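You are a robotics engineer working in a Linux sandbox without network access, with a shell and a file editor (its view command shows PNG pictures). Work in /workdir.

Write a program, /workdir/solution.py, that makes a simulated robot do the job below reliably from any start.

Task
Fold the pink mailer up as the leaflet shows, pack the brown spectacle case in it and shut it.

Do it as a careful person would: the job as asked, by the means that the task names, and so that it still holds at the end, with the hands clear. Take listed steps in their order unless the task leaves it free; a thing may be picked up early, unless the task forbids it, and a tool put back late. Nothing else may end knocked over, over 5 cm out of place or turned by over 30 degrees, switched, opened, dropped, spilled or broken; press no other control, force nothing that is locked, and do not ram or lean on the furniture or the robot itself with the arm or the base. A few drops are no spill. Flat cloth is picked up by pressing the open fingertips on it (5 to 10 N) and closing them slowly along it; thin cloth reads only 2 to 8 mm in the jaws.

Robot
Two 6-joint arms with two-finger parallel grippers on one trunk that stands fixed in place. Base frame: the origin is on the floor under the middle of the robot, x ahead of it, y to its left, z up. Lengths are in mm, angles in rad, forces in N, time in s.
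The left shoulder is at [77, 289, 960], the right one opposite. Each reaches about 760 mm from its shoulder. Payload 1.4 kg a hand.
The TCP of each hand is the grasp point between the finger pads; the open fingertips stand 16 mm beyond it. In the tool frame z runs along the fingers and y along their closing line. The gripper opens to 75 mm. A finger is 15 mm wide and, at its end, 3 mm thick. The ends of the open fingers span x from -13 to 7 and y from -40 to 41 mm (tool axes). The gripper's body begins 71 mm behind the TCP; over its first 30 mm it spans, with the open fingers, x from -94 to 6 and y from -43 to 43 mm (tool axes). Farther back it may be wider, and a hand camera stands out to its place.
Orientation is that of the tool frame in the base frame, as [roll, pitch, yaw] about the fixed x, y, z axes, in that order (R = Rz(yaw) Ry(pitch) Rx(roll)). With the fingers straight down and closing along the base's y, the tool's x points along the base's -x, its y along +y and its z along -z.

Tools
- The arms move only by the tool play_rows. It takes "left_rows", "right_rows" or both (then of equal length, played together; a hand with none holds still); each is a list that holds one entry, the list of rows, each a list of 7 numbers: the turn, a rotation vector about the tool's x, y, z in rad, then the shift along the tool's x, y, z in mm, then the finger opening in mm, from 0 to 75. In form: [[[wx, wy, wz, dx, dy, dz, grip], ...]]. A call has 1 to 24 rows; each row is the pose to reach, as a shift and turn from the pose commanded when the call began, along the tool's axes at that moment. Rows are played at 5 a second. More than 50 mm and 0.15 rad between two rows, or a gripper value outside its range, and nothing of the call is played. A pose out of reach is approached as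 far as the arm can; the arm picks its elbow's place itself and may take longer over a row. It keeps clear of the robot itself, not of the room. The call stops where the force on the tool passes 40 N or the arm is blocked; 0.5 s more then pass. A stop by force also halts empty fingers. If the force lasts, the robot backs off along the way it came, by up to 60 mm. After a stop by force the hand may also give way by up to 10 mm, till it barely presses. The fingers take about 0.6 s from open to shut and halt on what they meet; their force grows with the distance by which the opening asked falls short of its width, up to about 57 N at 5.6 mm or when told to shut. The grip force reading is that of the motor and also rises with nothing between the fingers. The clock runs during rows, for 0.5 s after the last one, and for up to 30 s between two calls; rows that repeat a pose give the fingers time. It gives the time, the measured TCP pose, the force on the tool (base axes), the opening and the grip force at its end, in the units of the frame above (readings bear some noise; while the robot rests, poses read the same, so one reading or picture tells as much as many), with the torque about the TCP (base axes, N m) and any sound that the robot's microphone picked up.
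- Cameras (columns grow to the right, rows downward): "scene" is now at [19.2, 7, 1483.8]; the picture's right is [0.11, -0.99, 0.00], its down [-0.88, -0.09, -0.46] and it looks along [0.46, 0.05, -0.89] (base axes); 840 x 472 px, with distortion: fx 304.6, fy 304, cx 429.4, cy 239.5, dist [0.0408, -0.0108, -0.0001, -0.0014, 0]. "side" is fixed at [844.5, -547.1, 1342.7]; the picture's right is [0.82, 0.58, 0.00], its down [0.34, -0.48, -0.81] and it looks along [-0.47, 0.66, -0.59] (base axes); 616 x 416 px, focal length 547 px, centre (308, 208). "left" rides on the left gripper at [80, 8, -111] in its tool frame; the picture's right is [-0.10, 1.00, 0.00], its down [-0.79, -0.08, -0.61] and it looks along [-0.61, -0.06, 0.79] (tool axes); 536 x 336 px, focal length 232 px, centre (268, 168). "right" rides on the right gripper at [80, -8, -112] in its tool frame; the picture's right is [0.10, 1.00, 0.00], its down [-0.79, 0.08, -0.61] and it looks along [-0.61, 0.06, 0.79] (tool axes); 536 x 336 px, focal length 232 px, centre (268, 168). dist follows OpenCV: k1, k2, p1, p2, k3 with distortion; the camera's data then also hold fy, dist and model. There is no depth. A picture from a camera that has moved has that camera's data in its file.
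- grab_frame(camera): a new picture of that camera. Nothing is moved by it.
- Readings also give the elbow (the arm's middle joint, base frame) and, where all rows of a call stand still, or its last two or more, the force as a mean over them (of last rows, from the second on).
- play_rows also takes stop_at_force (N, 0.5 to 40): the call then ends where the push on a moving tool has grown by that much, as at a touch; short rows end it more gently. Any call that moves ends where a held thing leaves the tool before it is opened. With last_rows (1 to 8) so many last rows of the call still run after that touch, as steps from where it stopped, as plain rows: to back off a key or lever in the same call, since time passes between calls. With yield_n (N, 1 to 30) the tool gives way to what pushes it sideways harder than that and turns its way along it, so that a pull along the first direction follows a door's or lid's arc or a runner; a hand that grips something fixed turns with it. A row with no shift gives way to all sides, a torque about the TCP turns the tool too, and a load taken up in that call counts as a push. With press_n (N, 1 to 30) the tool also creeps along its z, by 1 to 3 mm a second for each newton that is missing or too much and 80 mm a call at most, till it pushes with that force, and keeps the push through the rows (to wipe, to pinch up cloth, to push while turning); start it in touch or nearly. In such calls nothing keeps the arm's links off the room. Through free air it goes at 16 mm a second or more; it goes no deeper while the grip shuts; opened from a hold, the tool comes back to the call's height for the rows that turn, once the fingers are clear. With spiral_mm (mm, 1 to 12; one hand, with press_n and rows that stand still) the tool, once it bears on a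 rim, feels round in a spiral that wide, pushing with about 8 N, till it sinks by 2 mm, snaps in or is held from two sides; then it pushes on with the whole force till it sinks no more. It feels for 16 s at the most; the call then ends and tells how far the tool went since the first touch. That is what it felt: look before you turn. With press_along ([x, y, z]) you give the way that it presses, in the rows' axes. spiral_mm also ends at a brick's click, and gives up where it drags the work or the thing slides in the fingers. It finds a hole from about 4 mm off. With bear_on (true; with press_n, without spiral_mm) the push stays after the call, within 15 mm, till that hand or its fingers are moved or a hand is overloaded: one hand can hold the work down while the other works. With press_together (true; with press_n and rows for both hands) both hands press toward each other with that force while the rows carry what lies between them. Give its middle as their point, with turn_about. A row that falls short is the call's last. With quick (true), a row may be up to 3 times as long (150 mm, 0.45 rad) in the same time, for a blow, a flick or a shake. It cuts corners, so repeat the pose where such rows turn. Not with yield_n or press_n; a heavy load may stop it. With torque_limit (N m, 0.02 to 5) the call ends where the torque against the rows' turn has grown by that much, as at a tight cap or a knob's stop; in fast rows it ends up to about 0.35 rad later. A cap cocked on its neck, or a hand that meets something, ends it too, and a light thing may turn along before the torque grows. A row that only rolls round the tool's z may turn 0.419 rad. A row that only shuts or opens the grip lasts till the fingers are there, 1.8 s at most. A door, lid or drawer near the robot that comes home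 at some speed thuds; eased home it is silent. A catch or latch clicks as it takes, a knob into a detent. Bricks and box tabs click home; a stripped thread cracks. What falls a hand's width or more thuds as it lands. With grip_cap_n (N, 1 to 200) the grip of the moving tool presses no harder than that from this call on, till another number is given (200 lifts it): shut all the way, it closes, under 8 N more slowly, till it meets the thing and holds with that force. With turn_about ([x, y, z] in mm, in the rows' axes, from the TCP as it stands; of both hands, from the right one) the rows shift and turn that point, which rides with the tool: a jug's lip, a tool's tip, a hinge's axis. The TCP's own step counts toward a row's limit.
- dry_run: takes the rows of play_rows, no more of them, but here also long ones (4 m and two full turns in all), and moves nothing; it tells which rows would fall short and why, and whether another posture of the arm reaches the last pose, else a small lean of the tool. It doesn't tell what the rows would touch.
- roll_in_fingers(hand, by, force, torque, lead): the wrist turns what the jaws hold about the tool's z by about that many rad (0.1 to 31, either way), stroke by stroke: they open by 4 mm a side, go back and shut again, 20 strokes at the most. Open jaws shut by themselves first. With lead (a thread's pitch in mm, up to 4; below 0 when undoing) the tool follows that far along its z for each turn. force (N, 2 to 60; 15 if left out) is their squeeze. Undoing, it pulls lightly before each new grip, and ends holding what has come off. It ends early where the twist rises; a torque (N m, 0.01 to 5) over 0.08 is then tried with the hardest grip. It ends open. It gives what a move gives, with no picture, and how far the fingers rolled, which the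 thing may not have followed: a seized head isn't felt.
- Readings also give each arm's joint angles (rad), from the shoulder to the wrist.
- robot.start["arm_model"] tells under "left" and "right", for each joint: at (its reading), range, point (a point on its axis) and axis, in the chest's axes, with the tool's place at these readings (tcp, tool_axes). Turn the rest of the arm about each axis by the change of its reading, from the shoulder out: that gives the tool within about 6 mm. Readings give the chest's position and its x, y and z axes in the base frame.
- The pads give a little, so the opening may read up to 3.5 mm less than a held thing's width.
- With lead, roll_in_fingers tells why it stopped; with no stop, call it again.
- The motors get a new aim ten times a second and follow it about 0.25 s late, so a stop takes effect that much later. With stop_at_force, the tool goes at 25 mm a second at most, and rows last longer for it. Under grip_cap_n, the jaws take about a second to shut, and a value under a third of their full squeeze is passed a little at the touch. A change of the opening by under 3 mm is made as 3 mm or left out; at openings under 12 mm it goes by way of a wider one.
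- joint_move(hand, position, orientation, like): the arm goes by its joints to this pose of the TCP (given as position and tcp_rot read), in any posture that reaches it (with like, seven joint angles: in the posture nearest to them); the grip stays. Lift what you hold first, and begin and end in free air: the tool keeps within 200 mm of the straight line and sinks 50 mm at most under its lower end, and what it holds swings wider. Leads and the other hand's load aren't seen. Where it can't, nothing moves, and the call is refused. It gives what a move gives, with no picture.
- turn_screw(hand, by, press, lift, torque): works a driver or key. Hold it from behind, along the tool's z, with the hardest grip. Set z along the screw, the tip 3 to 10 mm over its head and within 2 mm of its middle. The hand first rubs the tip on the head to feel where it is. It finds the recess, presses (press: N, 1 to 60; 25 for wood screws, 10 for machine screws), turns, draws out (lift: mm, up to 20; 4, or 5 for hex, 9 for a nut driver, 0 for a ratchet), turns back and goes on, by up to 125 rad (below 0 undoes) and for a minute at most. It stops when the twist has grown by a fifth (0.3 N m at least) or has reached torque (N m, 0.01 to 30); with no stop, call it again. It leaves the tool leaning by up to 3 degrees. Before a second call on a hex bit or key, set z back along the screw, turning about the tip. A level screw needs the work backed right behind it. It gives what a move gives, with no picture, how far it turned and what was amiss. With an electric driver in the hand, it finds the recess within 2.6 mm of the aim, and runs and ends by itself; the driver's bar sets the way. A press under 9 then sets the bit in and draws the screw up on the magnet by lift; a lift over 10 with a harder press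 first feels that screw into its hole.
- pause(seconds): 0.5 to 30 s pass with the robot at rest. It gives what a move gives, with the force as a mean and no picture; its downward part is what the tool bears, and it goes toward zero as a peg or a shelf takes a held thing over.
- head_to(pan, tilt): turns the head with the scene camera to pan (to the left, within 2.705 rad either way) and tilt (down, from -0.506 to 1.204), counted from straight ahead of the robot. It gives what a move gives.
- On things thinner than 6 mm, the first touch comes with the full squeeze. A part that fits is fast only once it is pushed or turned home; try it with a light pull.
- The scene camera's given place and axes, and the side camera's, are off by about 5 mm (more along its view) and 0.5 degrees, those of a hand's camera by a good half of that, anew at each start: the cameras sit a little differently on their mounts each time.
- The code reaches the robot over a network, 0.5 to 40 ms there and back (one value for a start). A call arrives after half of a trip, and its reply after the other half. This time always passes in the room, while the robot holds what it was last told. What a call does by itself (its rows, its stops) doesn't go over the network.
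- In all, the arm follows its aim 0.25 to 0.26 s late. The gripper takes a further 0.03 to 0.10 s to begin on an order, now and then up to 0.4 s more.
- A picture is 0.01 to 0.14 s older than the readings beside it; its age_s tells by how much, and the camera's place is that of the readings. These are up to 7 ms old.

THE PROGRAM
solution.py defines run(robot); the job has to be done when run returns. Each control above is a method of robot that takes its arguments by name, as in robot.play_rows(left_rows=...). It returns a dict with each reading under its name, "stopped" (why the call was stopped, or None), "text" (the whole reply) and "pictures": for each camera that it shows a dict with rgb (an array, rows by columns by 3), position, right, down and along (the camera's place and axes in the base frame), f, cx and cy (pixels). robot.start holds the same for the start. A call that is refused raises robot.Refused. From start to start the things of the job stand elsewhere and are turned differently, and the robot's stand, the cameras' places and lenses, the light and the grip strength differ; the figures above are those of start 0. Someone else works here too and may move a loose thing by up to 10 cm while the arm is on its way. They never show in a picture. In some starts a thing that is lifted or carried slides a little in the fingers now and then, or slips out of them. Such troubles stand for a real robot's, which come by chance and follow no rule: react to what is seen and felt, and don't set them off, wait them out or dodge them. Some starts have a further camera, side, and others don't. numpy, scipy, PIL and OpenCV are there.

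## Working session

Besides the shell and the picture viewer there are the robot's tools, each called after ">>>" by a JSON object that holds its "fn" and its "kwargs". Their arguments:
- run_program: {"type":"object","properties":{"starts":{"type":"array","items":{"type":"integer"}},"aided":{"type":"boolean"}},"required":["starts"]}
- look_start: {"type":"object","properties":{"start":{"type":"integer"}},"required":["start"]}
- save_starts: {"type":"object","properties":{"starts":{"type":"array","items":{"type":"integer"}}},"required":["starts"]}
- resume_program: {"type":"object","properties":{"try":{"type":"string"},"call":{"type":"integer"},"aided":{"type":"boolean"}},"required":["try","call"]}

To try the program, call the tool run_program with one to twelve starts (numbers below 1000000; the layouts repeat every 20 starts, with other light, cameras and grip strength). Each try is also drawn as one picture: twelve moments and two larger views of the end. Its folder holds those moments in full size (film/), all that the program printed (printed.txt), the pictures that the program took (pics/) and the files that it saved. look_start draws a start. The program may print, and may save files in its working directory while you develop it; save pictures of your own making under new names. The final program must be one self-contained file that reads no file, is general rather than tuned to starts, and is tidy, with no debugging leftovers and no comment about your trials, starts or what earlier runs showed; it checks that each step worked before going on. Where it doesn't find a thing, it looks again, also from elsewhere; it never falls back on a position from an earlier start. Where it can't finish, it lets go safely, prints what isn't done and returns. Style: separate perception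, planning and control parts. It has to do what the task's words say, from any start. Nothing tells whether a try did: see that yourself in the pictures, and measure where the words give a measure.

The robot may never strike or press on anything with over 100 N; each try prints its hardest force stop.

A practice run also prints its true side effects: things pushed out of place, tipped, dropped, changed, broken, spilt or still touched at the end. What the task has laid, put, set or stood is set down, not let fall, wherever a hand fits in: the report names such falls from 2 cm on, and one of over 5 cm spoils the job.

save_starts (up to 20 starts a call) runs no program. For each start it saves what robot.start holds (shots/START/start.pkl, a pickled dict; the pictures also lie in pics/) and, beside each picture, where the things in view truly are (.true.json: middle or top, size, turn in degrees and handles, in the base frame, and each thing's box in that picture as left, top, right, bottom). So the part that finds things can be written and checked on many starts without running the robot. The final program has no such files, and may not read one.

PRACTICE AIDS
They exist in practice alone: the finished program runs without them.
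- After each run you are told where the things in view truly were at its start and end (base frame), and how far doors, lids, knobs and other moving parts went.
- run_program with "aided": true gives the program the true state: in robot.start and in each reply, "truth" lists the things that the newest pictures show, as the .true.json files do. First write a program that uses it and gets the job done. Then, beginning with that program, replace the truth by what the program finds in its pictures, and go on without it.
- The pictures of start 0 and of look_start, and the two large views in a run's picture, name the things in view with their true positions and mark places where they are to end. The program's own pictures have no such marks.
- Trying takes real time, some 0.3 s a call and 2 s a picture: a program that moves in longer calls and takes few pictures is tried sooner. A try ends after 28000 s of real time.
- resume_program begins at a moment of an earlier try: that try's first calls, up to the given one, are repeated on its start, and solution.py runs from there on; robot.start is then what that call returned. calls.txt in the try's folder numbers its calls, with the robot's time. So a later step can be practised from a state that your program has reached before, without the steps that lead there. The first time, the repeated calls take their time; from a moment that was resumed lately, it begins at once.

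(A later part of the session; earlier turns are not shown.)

```bash
cd /workdir/src; cat p8_steps.py
```

```text
# ------------------------------------------------------------------ the job


HANDOVER = np.array([540, -60, TABLE_Z])
PARKING = np.array([314, 104, 0])
SEARCH_PLACES = {"right": [(620, -250), (560, -50), (420, 50)], "left": [(520, 100), (380, 150)]}


def search_views(bench):
    """The scene camera's view, then those of the hands from over the table."""
    bench.rest(*SIDES)
    yield bench.view("scene")
    for side, places in SEARCH_PLACES.items():
        for x, y in places:
            yield bench.peer(side, np.array([x, y, TABLE_Z]))
        bench.rest(side)


def locate_case(bench):
    """Finds the case from afar, then from near by with the right hand's camera."""
    case = next((case for case in map(find_case, search_views(bench)) if case is not None), None)
    if case is None:
        raise Trouble("the case can't be found")
    if "left" in bench.watching:
        bench.rest("left")
    near = find_case(bench.peer("right", case[:3, 3]), case[:3, 3])
    return case if near is None else near


def take_case(bench, side, case, grasp):
    """Grasps the case and lifts it off the table; returns the hand's way in the case's frame."""
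    bench.approach(case, **{side: hovering(grasp)})
    bench.hands.follow(case, {side: [grasp.raised(30), grasp]})
    bench.hands.grip(side, 0, 30, 3)
    held = Way(inverse(case) @ bench.hands.tool(side), 0)
    if abs(bench.hands.width(side) - CASE[1]) > 7:
        raise Trouble("the case isn't in the jaws")
    bench.hands.follow(case, {side: [held.raised(18)]})
    return held


def move_case(bench, side, case, grasp, place):
    held, goal = take_case(bench, side, case, grasp), case_frame(bench.arms[side], place, grasp)
    bench.hands.follow(goal, {side: [held.raised(18), held.pushing(-Z * 2)]}, step=16)
    rep(bench, side, 'set', cams=())
    bench.hands.grip(side, OPEN, rows=2)
    bench.hands.follow(goal, {side: [grasp, grasp.raised(30), hovering(grasp)]})


def pull_case(bench, side, case, hook):
    pulled = hook.shifted(unit(hook.tool[:3, 0] * [1, 1, 0]) * 115)
    bench.approach(case, **{side: hovering(hook)})
    bench.hands.follow(case, {side: [hook.raised(30), hook, pulled, pulled.raised(70)]}, step=8)


def fetch_case(bench, case, place):
    """Brings the case to a place, or at least nearer to the right hand."""
    for side, goal in (("right", place), ("right", HANDOVER), ("left", HANDOVER)):
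        grasp = case_grasp(bench.arms[side], case, goal)
        if grasp:
            return move_case(bench, side, case, grasp, goal)
    for side in ("right", "left"):
        hook = case_hook(bench.arms[side], case)
        if hook:
            return pull_case(bench, side, case, hook)
    raise Trouble("the case is out of reach")


def park_case(bench, place):
    """Sets the case aside, where it's clear of the folding and easy to take."""
    for _ in range(5):
        case = locate_case(bench)
        print('case', case[:2, 3].round(), round(heading(case)), 'goal', place[:2].round(), TRUTH['C']['centre'], TRUTH['C']['yaw'], TRUTH['C']['tilt'])
        if np.linalg.norm(case[:2, 3] - place[:2]) < 25:
            return
        bench.attempt(fetch_case, case, place)
    raise Trouble("the case can't be set aside")


def slide_blank(bench, work):
    """Two fingertips slide the blank toward the work frame."""
    tracks = drag_tracks(bench.arms, bench.table, bench.frame, work)
    plans = {side: drag_ways(bench.arms[side], track, 9) for side, track in tracks.items()}
    bench.approach(ROOM, **{side: down[0] for side, (down, _) in plans.items()})
    bench.hands.follow(ROOM, {side: down for side, (down, _) in plans.items()})
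    bench.hands.drive(ROOM, {side: along for side, (_, along) in plans.items()}, step=10)
    bench.rise(60, *SIDES)
    bench.overlook()


def lift_side_flap(bench, side):
    """Pinches the flat inner wall against its crease and pivots, so that it keeps a set."""
    out = X * -SIDES[side]
    landing = lift_landing(out[:2] * 149.5, out, 57, 270, 15)
    bench.hold(side, landing)
    landed = bench.here(side, landing[0].point)
    bench.move(side, [lift_way(landed, out, tilt) for tilt in (-1.5, -0.5)])
    bench.hands.grip(side, 0, 13, 6)
    for tilts in ((0.5, 1.5, 2.5, 4, 6), (9, 13, 18), (24, 30), (36,), (42,), (48,)):
        ways = [lift_way(landed, out, tilt) for tilt in tilts]
        if bench.hands.width(side) < 35 or not can_reach(bench.arms[side], [bench.frame @ ways[-1].tool]):
            break
        bench.move(side, ways, grip=0, step=2)
    rep(bench, side, 'up', cams=())
    bench.hands.grip(side, OPEN)
    bench.move(side, [lift_way(landed, out, 15, 5), lift_way(landed, out, 15, 0).raised(50)], grip=OPEN)


def lift_front_wall(bench):
    """The left hand tilts the blank by its flap, so that the right one can take the front wall."""
    outside, under, lifted, lowered = flap_lift_ways()
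    bench.hold("left", [outside.raised(90), outside.raised(12), outside, under])
    bench.hands.grip("left", 0, 15, 2)
    bench.move("left", [lifted], grip=0)
    pinch = front_pinch_ways()
    bench.hold("right", [pinch[0].backed(110), pinch[0]])
    rep(bench, 'right', 'under', pinch[0].point); zs(bench)
    bench.move("left", [lowered], grip=0)
    bench.move("right", pinch[1:], grip_cap_n=200)
    bench.hands.grip("right", 0, 30, 2)
    rep(bench, 'right', 'clamp')
    bench.move("left", [under.raised(8)], grip=0)
    bench.hands.grip("left", 36, rows=1)
    bench.move("left", [outside.shifted([-10, 0, 4]), outside.shifted([-20, 0, 60])])
    bench.move("right", [pinch[-1].pushing(-Z * 4)])
    rep(bench, 'right', 'press')
    bench.move("right", [*pinch[-2::-1], pinch[0].backed(110)], grip_cap_n=200)


def scoop_back_wall(bench):
    """A press on the lifted front wall tips the lid off the table, so that a finger gets under."""
    rests = bench.angles
    hold = holding((-10, -8), 18, 12, 8, -33)
    touch, flat = (at(hold[-1].tool[:3, :3], [-25, -56.5 - 32 * cos(a), BOARD + 32 * sin(a)])
                   for a in (rests["front"], 0))
    bench.hold("right", [touch.raised(70), touch.raised(8), touch, flat.pushing(-Z * 6)])
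    rep(bench, 'right', 'seesaw', cams=('side',))
    under = scoop_ways(rests, [8])[0].shifted([4, -4, 0])
    bench.hold("left", [under.shifted([-90, -40, 90]), under.shifted([-72, -5, 25]), under.shifted([-62, 0, 0]), under])
    rep(bench, 'left', 'under', under.point, cams=('side',))
    bench.move("right", [flat, touch.raised(15), hold[-1].raised(45), *hold[1:]])
    rep(bench, 'right', 'hold', cams=('side',))
    bench.drive(left=scoop_ways(rests, [20, 32, 44, 56, 68, 78, 86, 88]))
    rep(bench, 'left', 'end', under.point, cams=('side',))
    back = scoop_ways({**rests, "back": 43}, [70, 55, 43])
    clear = back[-1].shifted([0, 10, -10])
    bench.move("left", [*back, clear, clear.shifted([-85, -10, 25]), clear.shifted([-100, -40, 80])])
    bench.leave("right")


def raise_back_wall(bench):
    """Folds the back wall far over, so that it springs back to about upright."""
    rests = bench.angles
    rest = rests["back"]
    hold = holding((20, -33), 12, 11, 28, -42)
    bench.hold("right", hold)
    ways = back_wall_ways(rests, [*np.linspace(rest - 8, 110, 8), 119, 128, 136, 143, 149, 152, 152])
    behind = ways[0].shifted(np.array([0, sin(rest), -cos(rest)]) * np.interp(rest, [45, 80], [26, 10]) + Z * 4)
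    bench.hold("left", [behind.shifted([-120, -40, 80]), behind.shifted([-100, -5, 15]), behind.shifted([-50, 5, -8]), behind.shifted([0, 8, -10])])
    bench.drive(left=ways, right=braced(hold[-1], ways))
    rep(bench, 'left', 'end', cams=())
    back = back_wall_ways({**rests, "back": 78}, [132, 117, 102, 89, 78])
    bench.move_both(left=back, right=[hold[-1]])
    bench.move("left", [back[-1].shifted([0, 22, -3]), back[-1].shifted([-60, 30, 20]), back[-1].shifted([-110, 15, 60])])
    bench.leave("right")


def raise_front_wall(bench):
    rests = bench.angles
    hold = holding((0, 13), 19, 182, -26, -8)
    ways = front_wall_ways(rests, [*np.linspace(rests["front"], 130, 10), 140, 148, 156, 163, 168, 168])
    bench.hold("left", hold)
    bench.hold("right", [ways[0].shifted([0, -30, 70]), ways[0].shifted([0, -14, 3]), ways[0].shifted([0, -3, 0])])
    bench.drive(right=ways, left=braced(hold[-1], ways))
    rep(bench, 'right', 'end', cams=())
    back = front_wall_ways({**rests, "front": 90}, [145, 130, 115, 100, 88])
    bench.move_both(right=back, left=[hold[-1]])
    bench.move("right", [back[-1].shifted([0, -15, 5]), back[-1].shifted([20, -25, 70])])
    bench.leave("left")


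def fold_ears(bench, side, ears):
    """One hand holds the base while the other bends ears in far enough to stay."""
    rests = dict(bench.angles)
    bench.hold(OTHER[side], holding(*EAR_HOLDS[OTHER[side]]))
    for ear in ears:
        ways = ear_ways(rests, ear, [*np.linspace(rests[ear] - 25, 140, 10), 152, 158])
        above = ways[0].backed(100) if "back" in ear else ways[0].raised(70)
        if ear == ears[0]:
            bench.approach(**{side: above})
        bench.move(side, [above, ways[0].backed(0)])
        bench.drive(**{side: ways[1:]})
        rep(bench, side, 'end', cams=('side',))
        rests[ear] = 78
        back = ear_ways(rests, ear, [140, 120, 100])
        bench.move(side, [*back, back[-1].backed(100)])
    bench.leave(OTHER[side])


def take_front_wall(bench, side):
    grasp = front_grasp(side)
    bench.hold(side, [grasp.raised(90), grasp.raised(30), grasp])
    bench.hands.grip(side, 0, 15, 3)


def leave_front_wall(bench, side):
    bench.hands.grip(side, front_grasp(side).opening, rows=2)
    bench.move(side, [front_grasp(side).raised(90)])


def shift_tray(bench, goal):
    """Takes the tray by its front wall and slides it to a frame."""
    take_front_wall(bench, "left")
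    held = Way(bench.here("left").tool, 0)
    bench.frame = goal
    bench.move("left", [held], step=6)
    leave_front_wall(bench, "left")


def square_walls(bench):
    """Sets front and back wall upright against each other, so that their ears stand low enough for the rolls."""
    come, push = squaring_ways(bench.angles)
    take_front_wall(bench, "right")
    bench.hold("left", come)
    bench.drive(2, left=push)
    rep(bench, 'left', 'end', TIP_EDGE)
    bench.move("left", [push[2].shifted([0, 8, 0]), *come[::-1]])
    leave_front_wall(bench, "right")


def hold_tray(bench, side):
    """A hand keeps the tray in place: by the roll on its side if that is closed, else by the base."""
    if not is_closed(bench.angles, side):
        return bench.hold(side, holding(*WALL_HOLDS[side]))
    grasp = roll_grasp(side)
    bench.hold(side, [grasp.raised(90), grasp.raised(40), grasp])
    bench.hands.grip(side, 0, 30, 3)
    bench.move(side, [Way(bench.here(side).tool, 0, force=-Z * 10)])


def release_tray(bench, side):
    if is_closed(bench.angles, side):
        bench.move(side, [bench.here(side)])
        bench.hands.grip(side, roll_grasp(side).opening, rows=2)
    bench.leave(side)


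def crease_side_wall(bench, side):
    """Breaks in the creases at the outer wall's top and foot, which the softer third one would spare."""
    hold_tray(bench, OTHER[side])
    sheathe = sheathe_ways(bench.angles, side)
    bench.hold(side, [sheathe[0].raised(90), sheathe[0].raised(12), sheathe[0]])
    bench.drive(5, **{side: sheathe[1:]})
    for radius in np.arange(52, 68, 4) + 5 * is_closed(bench.angles, OTHER[side]):
        bench.drive(5, **{side: clamp_ways(side, radius)})
        bench.hands.grip(side, 0, 45, 5)
        rep(bench, side, 'clamp', sheathe[-1].point)
        if all(bench.reaches(side, way, 15, step=5, grip=0) for way in crease_ways(side, min(radius, 57))):
            bench.felt.add(f"{side} wall creased")
            break
        bench.hands.grip(side, 21)
    bench.hands.grip(side, 30)
    here = bench.here(side)
    bench.move(side, [here.backed(0), here.backed(90)])
    release_tray(bench, OTHER[side])


def crimp_side_wall(bench, side):
    """The shut jaws lean inward till the tabs click, then ease off. Returns whether they did."""
    for lean in range(0, 37, 4):
        bench.move(side, [crimp_way(side, lean, 57, min(4 + lean / 2, 12))], grip_cap_n=200)
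        clicked = "click" in bench.hands.reading["text"]
        if clicked:
            break
    rep(bench, side, f'crimp{lean}')
    for cap in (57, 38, 22, 10):
        bench.move(side, [crimp_way(side, lean + 5, cap, cap / 5)], grip_cap_n=cap)
        bench.hands.grip(side, 0, cap, 2)
    way = crimp_way(side, lean + 5, 0, 0)
    way.opening = bench.hands.width(side) + 14
    bench.move(side, [way], grip_cap_n=200)
    bench.hands.grip(side, way.opening, rows=2)
    bench.move(side, [way.backed(25), way.backed(45), way.backed(45).raised(50)])
    return clicked


def close_side_wall(bench, side):
    """Stands the outer wall up and rolls the inner one over the ears, till its tabs click."""
    rests, other = bench.angles, OTHER[side]
    hold_tray(bench, other)
    stand = stand_ways(side, np.linspace(min(rests[f"{side} outer"], 25) - 10, 89, 5))
    bench.hold(side, [stand[0].backed(90), stand[0].backed(0)])
    bench.drive(6, **{side: stand[1:] + roll_over_ways(side)})
    for cap in (12, 30):
        bench.move(side, [crimp_way(side, 0, cap, 2)], grip_cap_n=cap)
        bench.hands.grip(side, 0, cap, 3)
        rep(bench, side, 'squeeze', stand[0].point)
    if bench.hands.width(side) < 5:
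        raise Trouble(f"the {side} wall isn't in the jaws")
    release_tray(bench, other)
    bench.rest(other)
    crimp_side_wall(bench, side)


def pack_case(bench):
    case = locate_case(bench)
    grasp = case_grasp(bench.arms["right"], case)
    print('case', case[:2, 3].round(), round(heading(case)), TRUTH['C']['centre'], TRUTH['C']['yaw'])
    if grasp is None:
        fetch_case(bench, case, apply(bench.frame, PARKING))
        return
    seated = seat_way(take_case(bench, "right", case, grasp))
    for shift in ([225, 10, 18], [215, -10, 72], [0, -10, 72]):
        bench.move("right", [seated.shifted(shift)], step=20)
        if abs(bench.hands.width("right") - CASE[1]) > 7:
            raise Trouble("the case has slipped")
        rep(bench, 'right', 'over', cams=())
    bench.move("right", [seated.raised(55)])
    seat_case(bench, seated)


def centre_case(bench):
    """Takes the packed case again and sets it in the middle, so that the wings have room."""
    grasp = packed_grasp(bench.case)
    bench.hold("right", [grasp.shifted([30, -30, 110]), grasp.raised(55), grasp])
    bench.hands.grip("right", 0, 30, 3)
    held = Way(bench.here("right").tool, 0)
    bench.move("right", [held.raised(6)])
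    seat_case(bench, seat_way(Way(inverse(bench.case) @ held.tool)))


def seat_case(bench, seated):
    bench.move("right", [seated.raised(8), seated.pushing(-Z * 3)])
    rep(bench, 'right', 'down')
    seated.opening = 62
    bench.hands.grip("right", 62, rows=2)
    bench.move("right", [seated, seated.raised(55), seated.shifted([30, -30, 110])])


def bend_flaps(bench, flaps, stages):
    """Each hand named takes a flap of the lid and leads it through folds, so that they keep a set."""
    rests = bench.angles
    entries = {side: flap_grip_ways(rests, side, flap) for side, flap in flaps.items()}
    bench.approach(**{side: ways[0] for side, ways in entries.items()})
    bench.move_both(**entries)
    bench.hands.play({side: [(bench.hands.goal[side], NO_LOAD, 0)] * 3 for side in flaps}, grip_cap_n=30)
    for folds in stages:
        ways = {side: turned(rests, folds, flap, entries[side][-1]) for side, flap in flaps.items()}
        press = -Z * 4 / len(flaps) * (folds is not stages[-1])
        bench.hands.follow(bench.frame, {side: [way.pushing(press)] for side, way in ways.items()}, grip=0)
        rep(bench, list(flaps)[0], 'bend')
    bench.move_both(**{side: [way, way, way.backed(60)] for side, way in ways.items()})
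    rep(bench, list(flaps)[0], 'free')


def bend_wings(bench):
    bend_flaps(bench, {side: f"{side} wing" for side in SIDES}, WING_FOLDS)


def bend_tuck(bench):
    bend_flaps(bench, {"left": "tuck"}, TUCK_FOLDS)


def double_wing(bench, side):
    """While the other wing is held, a bent wing is folded flat on the lid, so that it stays square."""
    other = OTHER[side]
    hold = flap_grip_ways(bench.angles, other, f"{other} wing")
    come, push, leave = wing_ways(bench.angles, side)
    bench.hold(other, hold)
    bench.hands.grip(other, 0, 30, 3)
    counter = counter_ways(bench.angles, f"{other} wing", hold[-1], len(push))
    bench.hold(side, come)
    bench.drive(3, **{side: push, other: [braced(held, [way])[0] for held, way in zip(counter, push)]})
    bench.hands.grip(side, 0, 40, 3)
    rep(bench, side, 'flat', push[-1].point)
    bench.move(other, [counter[0]])
    bench.move(side, leave)
    rep(bench, side, 'free', push[-1].point)
    bench.move(other, [hold[-1], *hold[::-1]])


def crease_lid(bench):
    """Takes the lid down once, so that it stays half shut."""
    ways = lid_crease_ways(bench.angles)
    bench.hold("right", [ways[0].shifted([15, 5, 35]), ways[0].shifted([0, 6, 8])])
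    bench.move("right", ways, step=8)
    rep(bench, 'right', 'lower', TIP_EDGE)
    bench.move("right", [ways[-1].shifted([0, 8, 40]), ways[-1].shifted([0, 30, 85]), ways[-1].shifted([40, 30, 110])])


def hook_lid(bench, hook):
    bench.hold("left", [hook.shifted([-110, 35, 70]), hook.shifted([0, 22, 28]), hook.shifted([0, 10, 4]), hook.shifted([0, 3, 0])])


def unhook_lid(bench):
    bench.move("left", bench.entries["left"][::-1])


def fold_tuck(bench):
    """While the left hand holds the lid ajar, the right one takes the tuck flap well past square."""
    hook, fold = tuck_crease_ways(bench.angles)
    hook_lid(bench, hook[0])
    bench.hold("right", [fold[0].shifted([60, -22, 40]), fold[0].shifted([0, -14, 4])])
    bench.chase(left=hook[:1] * 2 + hook, right=[fold[0].shifted([0, -y, 4]) for y in (6, 0)] + fold)
    rep(bench, 'right', 'bent', TIP_EDGE)
    bench.move_both(right=[way.shifted(0) for way in fold[-2:1:-2]] + [fold[1].shifted([0, -15, 0])], left=[hook[0].shifted([0, 5, 0])])
    bench.move("right", bench.entries["right"])
    unhook_lid(bench)


def shut_lid(bench):
    """The left hand brings the lid down while the right one steers the tuck flap inside the front wall."""
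    hook, tuck = tuck_in_ways(bench.angles)
    hook_lid(bench, hook[0])
    bench.hold("right", [tuck[0].shifted([50, -15, 40]), tuck[0].shifted([0, 0, 8])])
    bench.chase(left=hook, right=tuck)
    rep(bench, 'right', 'in', TIP_EDGE)
    way = bench.here("right")
    bench.move_both(right=[way.shifted([0, -20, 8]), way.shifted([70, -40, 40])], left=[hook_way(78, 4)])
    rep(bench, 'left', 'alone', hook[0].point)
    bench.drive(6, left=[hook_way(lid, 5) for lid in (82, 88)])
    rep(bench, 'left', 'shut', hook[0].point)
    unhook_lid(bench)


def press_lid(bench):
    """Presses the lid home near its front edge."""
    touch = lid_way(bench.angles["lid"], 0, 92)
    bench.hold("left", [touch.raised(60), touch.raised(10), touch])
    bench.move("left", [lid_way(90, 2, 92), lid_way(90, 10, 92)], step=4)
    rep(bench, 'left', 'home', TIP_EDGE)
    bench.felt.add("lid pressed")
    bench.rise(50, "left")
```

```bash
cd /workdir/src; cat p7_job.py p5_control.py
```

```text
# ------------------------------------------------------------------ hands and eyes together

ROOM = np.eye(4)
OTHER = {"left": "right", "right": "left"}
LOOKOUTS = {"left": 198, "right": -28}


class Bench:
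    """The hands and cameras, with what is known about the mailer."""

    def __init__(self, robot):
        self.robot, self.hands = robot, Hands(robot)
        self.arms = self.hands.arms
        self.frame, self.table, self.case = None, None, None
        self.angles = dict.fromkeys(NAMES[1:], 0.0)
        self.watching, self.felt, self.entries = set(), set(), {}
        self.scene = camera_pose(robot.start["pictures"]["scene"])
        self.table_colour = dict.fromkeys(["scene", *SIDES])

    def rest(self, *sides):
        self.watching -= set(sides)
        self.hands.swing(**{side: (rest_joints(self.arms[side]), OPEN) for side in sides})

    def peer(self, side, place):
        """A picture of a place by a hand's camera."""
        arm = self.arms[side]
        joints = lookout_joints(arm, place, bearing(arm.points[1] - place), 360, 190, 38)
        self.hands.swing(**{side: (joints, OPEN)})
        self.watching.add(side)
        return self.view(side)

    def lookout(self, side, aside=0):
        toward = heading(self.frame) + LOOKOUTS[side] + aside * SIDES[side]
        near = 150 if is_closed(self.angles, side) else 255
        return lookout_joints(self.arms[side], apply(self.frame, [0, 25, 50]), toward, 420, near, 44)

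    def withdraw(self, aside=0):
        """The hands go to where their cameras overlook the mailer."""
        goals = {side: (self.lookout(side, aside), OPEN) for side in SIDES}
        try:
            self.hands.swing(**goals)
        except Trouble:
            self.hands.back_off()
            self.rest(*SIDES)
            self.hands.swing(**{side: (self.lookout(side, aside + 12), OPEN) for side in SIDES})
        self.watching = set(SIDES)

    def view(self, camera):
        """A new picture, with the hands masked out."""
        self.shot = self.robot.grab_frame(camera=camera)
        place = (self.scene if camera == "scene"
                 else self.arms[camera].true_camera(self.hands.joints(camera)))
        view = View(self.shot["pictures"][camera], place, self.table_colour[camera])
        self.table_colour[camera] = view.table_colour
        for side in SIDES:
            width = self.hands.width(side)
            for part in (finger_corners(1, width), finger_corners(-1, width), PALM, CAMERA_BODY):
                if side != camera or part is not CAMERA_BODY:
                    view.hide(apply(self.hands.tool(side), part))
        return view

    def sight(self, side, frame, seed):
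        """A hand's camera looks at the flat blank from many postures."""
        sightings = []
        for joints in survey_joints(self.arms[side], frame, seed):
            try:
                self.hands.swing(**{side: (joints, OPEN)})
            except Trouble:
                continue
            view = self.view(side)
            guess, _ = find_blank(view, heading(frame) + np.arange(-12, 13, 3))
            fit = Fit([view], guess, {}, [4, 4, 4, 15, 15, 15], reaches=(24, 16, 8, 4, 2.5))
            if fit.share > 0.65:
                sightings.append(Sighting(self.hands.joints(side), view, fit))
        self.rest(side)
        return sightings

    def overlook(self):
        """With the hands out of the way, the scene camera finds the flat blank."""
        self.rest(*SIDES)
        scene = self.view("scene")
        self.frame = Fit([scene], find_blank(scene)[0], self.angles, [0.01, 0.01, 4, 10, 10, 0.01]).frame
        return scene

    def survey(self):
        """Learns the errors of the arms and cameras from views of the blank, which has to lie still."""
        self.overlook()
        for seed in range(4):
            frame = self.frame
            sightings = {side: self.sight(side, frame, seed) for side in SIDES}
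            scene = self.overlook()
            if is_near(self.frame, frame, 2, 5) and min(map(len, sightings.values())) > 4 - seed:
                frame, miss = calibrate(self.arms, sightings, frame)
                print('calibrated', [len(s) for s in sightings.values()], round(miss, 2))
                if miss < 1.6 + 0.5 * seed:
                    scene.slack = np.array([0.5, 0.5, 0.5, 6, 6, 8])
                    self.scene = scene.camera = Fit([scene], frame, {}, np.full(6, 0.01)).cameras[0]
                    self.frame, self.table = frame, find_table(scene, frame)
                    return
        raise Trouble("the flat mailer can't be made out")

    def look(self):
        """Takes the hands off and finds the mailer anew; again if it has moved far or isn't made out."""
        for aside in (0, 0, 12, 24):
            self.withdraw(aside)
            views = [self.view(camera) for camera in (*SIDES, "scene")]
            for view in views:
                view.slack = np.array([0.2, 0.2, 0.2, 1.5, 1.5, 1.5])
            former, shape = self.frame, self.estimate(views)
            self.frame = shape.frame
            if shape.share > 0.55 - aside / 100 and is_near(shape.frame, former, 15, 35):
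                self.angles = shape.angles
                if is_tray(self.angles) and self.angles["lid"] < 25:
                    self.case = find_packed_case(views, self.frame)
                return
        raise Trouble("the mailer can't be made out")

    def estimate(self, views):
        return find_mailer(views, self.frame, self.angles)

    def approach(self, frame=None, **ways):
        """Each hand named goes by its joints to a way in free air."""
        if self.watching - set(ways):
            self.rest(*self.watching - set(ways))
        self.watching, goals = set(), {}
        for side, way in ways.items():
            arm, tool = self.arms[side], (self.frame if frame is None else frame) @ way.tool
            goals[side] = (arm.reach(tool, way.point, arm.home), way.opening)
        self.hands.swing(**goals)

    def move(self, side, ways, **options):
        self.hands.follow(self.frame, {side: ways}, **options)

    def reaches(self, side, way, tolerance, **options):
        """Moves a hand to a way and tells whether it has got there."""
        self.move(side, [way], **options)
        rep(self, side, 'reach', way.point, cams=())
        return np.linalg.norm(self.here(side, way.point).place() - way.place()) < tolerance

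    def move_both(self, **paths):
        self.hands.follow(self.frame, paths)

    def drive(self, most=14, **paths):
        self.hands.drive(self.frame, paths, most=most)

    def chase(self, **paths):
        self.hands.chase(self.frame, paths)

    def hold(self, side, ways):
        self.approach(**{side: ways[0]})
        self.move(side, ways[1:])
        self.entries[side] = ways[:-1]

    def here(self, side, point=TIP):
        """The way that a hand has truly come to."""
        return Way(inverse(self.frame) @ self.hands.tool(side), self.hands.opening[side], point)

    def leave(self, side):
        """The hand stops pushing, lifts a little and goes out by the way that it came."""
        way = self.here(side)
        self.move(side, [way, way.raised(30)])
        self.move(side, [self.entries[side][0].raised(10)])

    def rise(self, height, *sides):
        """The hands stop pushing and go straight up from where they are."""
        here = {side: Way(self.hands.tool(side)) for side in sides}
        self.hands.follow(ROOM, {side: [way, way.raised(height)] for side, way in here.items()})

    def attempt(self, step, *details):
        """Does a step; returns whether it ran to its end, and else frees the hands."""
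        try:
            step(self, *details)
            return True
        except Trouble as trouble:
            print(f"{step.__name__}: {trouble}")
            self.hands.back_off()
            return False

# ------------------------------------------------------------------ control


NO_LOAD = np.zeros((2, 3))


class Way:
    """One stage of a hand's path: its pose, its opening, and the force that a point of it exerts.

    drive is the direction in which it has to push harder if that point lags behind.
    """

    def __init__(self, tool, opening=None, point=TIP, force=0, drive=0, torque=0):
        self.tool, self.opening, self.point = tool, opening, point
        self.force, self.drive, self.torque = np.zeros((3, 3)) + np.broadcast_arrays(force, drive, torque, X)[:3]

    def place(self):
        return apply(self.tool, self.point)

    def shifted(self, shift):
        return Way(pose(np.eye(3), shift) @ self.tool, self.opening, self.point)

    def raised(self, height):
        return self.shifted(Z * height)

    def backed(self, length):
        return self.shifted(-self.tool[:3, 2] * length)

    def pushing(self, more, drive=0):
        return Way(self.tool, self.opening, self.point, self.force + more, self.drive + drive, self.torque)


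def rows_between(a, b):
    change = difference(a, b)
    return 1 + int(max(np.linalg.norm(change[3:]) / 45, np.linalg.norm(change[:3]) / 8))


def in_step(paths):
    """Both hands' lists as one list of pairs, the shorter one drawn out."""
    length = max(map(len, paths.values()))
    return [{side: path[max((k + 1) * len(path) // length - 1, 0)] for side, path in paths.items()}
            for k in range(length)]


class Hands:
    """Moves both soft arms, making up for their sag, their friction and the loads wanted."""
    FRICTION = np.radians([0.36, 0.72, 0.5, 0.36, 0.48, 0.36])
    FLEX = 0.55
    SAG = np.radians([0, 0.05, -0.12, 0.03, -0.03, 0])

    def __init__(self, robot):
        self.robot, self.reading = robot, robot.start
        self.arms = {side: Arm(robot.start, side) for side in SIDES}
        self.commanded = {side: read_pose(robot.start, side) for side in SIDES}
        self.sense = {side: np.zeros(6) for side in SIDES}
        self.aim = {side: self.joints(side) for side in SIDES}
        self.goal = dict(self.aim)
        self.load = dict.fromkeys(SIDES, NO_LOAD)
        self.opening = dict.fromkeys(SIDES, OPEN)
        self.astray, self.unsure = set(), set()

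    def joints(self, side):
        return self.arms[side].read_joints(self.reading) - BACKLASH * self.sense[side]

    def tool(self, side):
        return self.arms[side].true_pose(self.joints(side))

    def width(self, side):
        return self.reading[f"{side}_grip_width"]

    def trace(self, side, frame, ways, step):
        """The joint angles, load and opening at even steps along straight stages."""
        arm, joints = self.arms[side], self.goal[side]
        last, stages = (arm.true_pose(joints), self.load[side], self.opening[side]), []
        for way in ways:
            tool, force = frame @ way.tool, frame[:3, :3] @ way.force
            load = np.array([force, np.cross(tool[:3, :3] @ way.point, force) + frame[:3, :3] @ way.torque])
            opening = last[2] if way.opening is None else way.opening
            change = difference(last[0], tool)
            count = 1 + int(max(np.linalg.norm(change[3:]) / step, np.linalg.norm(change[:3]) / 7,
                                np.linalg.norm(force - last[1][0]) / 4, abs(opening - last[2]) / 25))
            for share in np.arange(1, count + 1) / count:
                joints = arm.reach(last[0] @ nudge(change * share), way.point, joints)
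                stages.append((joints, last[1] + (load - last[1]) * share,
                               last[2] + (opening - last[2]) * share))
            last = (tool, load, opening)
        return stages

    def follow(self, frame, paths, step=12, grip=None, **options):
        """Each hand named passes through its ways, which are given in the frame."""
        for side in self.astray & set(paths):
            self.set_anew(side)
        paths = {side: self.trace(side, frame, ways, step) for side, ways in paths.items()}
        if grip is not None:
            paths = {side: [(joints, load, grip) for joints, load, _ in stages]
                     for side, stages in paths.items()}
        self.play(paths, **options)

    def drive(self, frame, paths, step=6, most=14):
        """Follows the ways one by one, pushing harder or less hard by how far each hand lags."""
        extra = dict.fromkeys(paths, 0.0)
        for ways in zip(*paths.values()):
            ways = dict(zip(paths, ways))
            self.follow(frame, {side: [way.pushing(way.drive * extra[side])]
                                for side, way in ways.items()}, step)
            for side, way in ways.items():
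                lag = (way.place() - apply(inverse(frame) @ self.tool(side), way.point)) @ way.drive
                extra[side] = np.clip(extra[side] + 0.22 * lag, -way.force @ way.drive, most)
                self.on_step(side, frame, way, extra[side])

    def chase(self, frame, paths, most=20):
        """Follows both hands' ways one by one, aiming beyond them by how far each hand lags.

        The left hand backs the work. Where it gives way along the frame's y, the right one
        follows, and that one also pushes harder as it lags.
        """
        lead, extra = {side: np.zeros(3) for side in paths}, dict.fromkeys(paths, 0.0)
        for ways in zip(*paths.values()):
            ways = dict(zip(paths, ways))
            self.follow(frame, {side: [way.shifted(lead[side]).pushing(way.force + way.drive * extra[side])]
                                for side, way in ways.items()}, 6)
            lags = {side: way.place() + way.force * self.FLEX - apply(inverse(frame) @ self.tool(side), way.point)
                    for side, way in ways.items()}
            for side, way in ways.items():
                lag = lags[side] - lags["left"] * Y
                lead[side] += 0.6 * lag
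                lead[side] *= most / max(np.linalg.norm(lead[side]), most)
                if side == "right" and way.force @ way.drive > 2:
                    extra[side] = np.clip(extra[side] + 0.13 * lag @ way.drive, -3, 6)
                self.on_step(side, frame, way, extra[side])

    def on_step(self, *a): pass

    def grip(self, side, opening, cap=200, rows=3):
        self.play({side: [(self.goal[side], self.load[side], opening)] * rows}, grip_cap_n=cap)

    def swing(self, **goals):
        """Each hand named goes by its joints to a (joint angles, opening), in free air."""
        paths = {}
        for side, (joints, opening) in goals.items():
            off = difference(self.commanded[side], read_pose(self.reading, side))
            if side in self.astray | self.unsure or np.linalg.norm(off * [4, 4, 4, 1, 1, 1]) > 18:
                self.set_anew(side)
            count = 1 + int(np.abs((joints - self.goal[side]) * [2, 2, 2, 1, 1, 1]).max() / 0.12)
            paths[side] = [(self.goal[side] + (joints - self.goal[side]) * (k + 1) / count,
                            NO_LOAD, opening) for k in range(count)]
        self.play(paths)

    def back_off(self):
        """Whatever the arms were last told, the jaws open a little; low hands draw back and rise."""
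        self.opening, rows = {side: min(self.width(side) + (40 if self.width(side) > 1 else 0), OPEN) for side in SIDES}, {}
        for side in SIDES:
            tool = read_pose(self.reading, side)
            back, up = np.array([-Z, tool[2, :3]]) * (tool[2, 3] < TABLE_Z + 190)
            shifts = [back * a + up * b for a, b in ((0, 0), (0, 0), (0, 0), (20, 3), (45, 10), (65, 35), (75, 70))]
            rows[f"{side}_rows"] = [[[0, 0, 0, *shift.tolist(), self.opening[side]] for shift in shifts]]
        self.reading = self.robot.play_rows(**rows, grip_cap_n=200)
        self.astray.update(SIDES)

    def set_anew(self, side):
        """After a move that fell short, gives the arm a known aim again, close to where it is."""
        arm, now = self.arms[side], read_pose(self.reading, side)
        self.astray.discard(side)
        self.unsure.add(side)
        self.commanded[side] = now
        for shift in (Z * 10, unit(arm.points[1] + Z * 300 - now[:3, 3]) * 30):
            tool = pose(np.eye(3), shift) @ now
            try:
                self.reading = self.robot.joint_move(
                    hand=side, position=tool[:3, 3].tolist(), like=self.reading[f"{side}_joint angles"],
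                    orientation=Rotation.from_matrix(tool[:3, :3]).as_euler("xyz").tolist())
            except self.robot.Refused:
                continue
            self.commanded[side] = tool
            self.unsure.discard(side)
            break
        self.sense[side], self.load[side] = np.zeros(6), NO_LOAD
        self.aim[side] = self.goal[side] = arm.solve(self.commanded[side], self.joints(side), true=False)[0]

    def aims(self, side, stages):
        """What to ask of the joints so that they come to the stages' angles and loads."""
        arm, result = self.arms[side], []
        for joints, load, opening in stages:
            change = joints - self.goal[side]
            self.sense[side] = np.where(np.abs(change) > 0.001, np.sign(change), self.sense[side])
            lead = arm.jacobian(joints)[1].T @ load.ravel() / 1000 / STIFFNESS
            aim = np.clip(joints + lead + self.FRICTION * self.sense[side] + self.SAG, *arm.limits)
            count = rows_between(arm.chain(self.aim[side])[0], arm.chain(aim)[0])
            result += [(arm.chain(self.aim[side] + (aim - self.aim[side]) * (k + 1) / count)[0],
                        opening) for k in range(count)]
            self.aim[side], self.goal[side] = aim, joints
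            self.load[side], self.opening[side] = load, opening
        return result

    def row(self, side, tool, opening):
        step = difference(self.commanded[side], tool)
        return [*np.radians(step[:3]).tolist(), *step[3:].tolist(), float(opening)]

    def play(self, paths, **options):
        """Plays the stages, going on when a flap leaves the jaws and giving up at any other stop."""
        queue = in_step({side: self.aims(side, stages) for side, stages in paths.items()})
        while queue:
            batch = [step for step in queue[:24] if step.keys() == queue[0].keys()]
            rows = {f"{side}_rows": [[self.row(side, *step[side]) for step in batch]] for side in batch[0]}
            try:
                self.reading = self.robot.play_rows(**rows, **options)
                self.on_reply()
                stop = self.reading["stopped"]
            except self.robot.Refused as refusal:
                stop = str(refusal)
            if stop and "left the tool" in stop:
                row = re.search(r"row (\d+)", stop)
                queue = queue[int(row[1]) - 1 if row else 0:]
                queue = self.taking_up(queue[0]) + queue[1:]
            elif stop or "out of reach" in self.reading["text"]:
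                self.astray.update(SIDES)
                raise Trouble(stop or "a hand fell short of its place")
            else:
                self.commanded.update({side: tool for side, (tool, _) in batch[-1].items()})
                queue = queue[len(batch):]

    def taking_up(self, step):
        """The steps by which both hands regain their aims, which a stop has set to their readings."""
        paths = {}
        for side in SIDES:
            now, held = read_pose(self.reading, side), self.arms[side].chain(self.aim[side])[0]
            tool, opening = step.get(side, (held, self.opening[side]))
            count = rows_between(now, tool)
            paths[side] = [(between(now, tool, (k + 1) / count), opening) for k in range(count)]
            self.commanded[side] = now
        self.unsure.update(SIDES)
        return in_step(paths)

    def on_reply(self): pass
```

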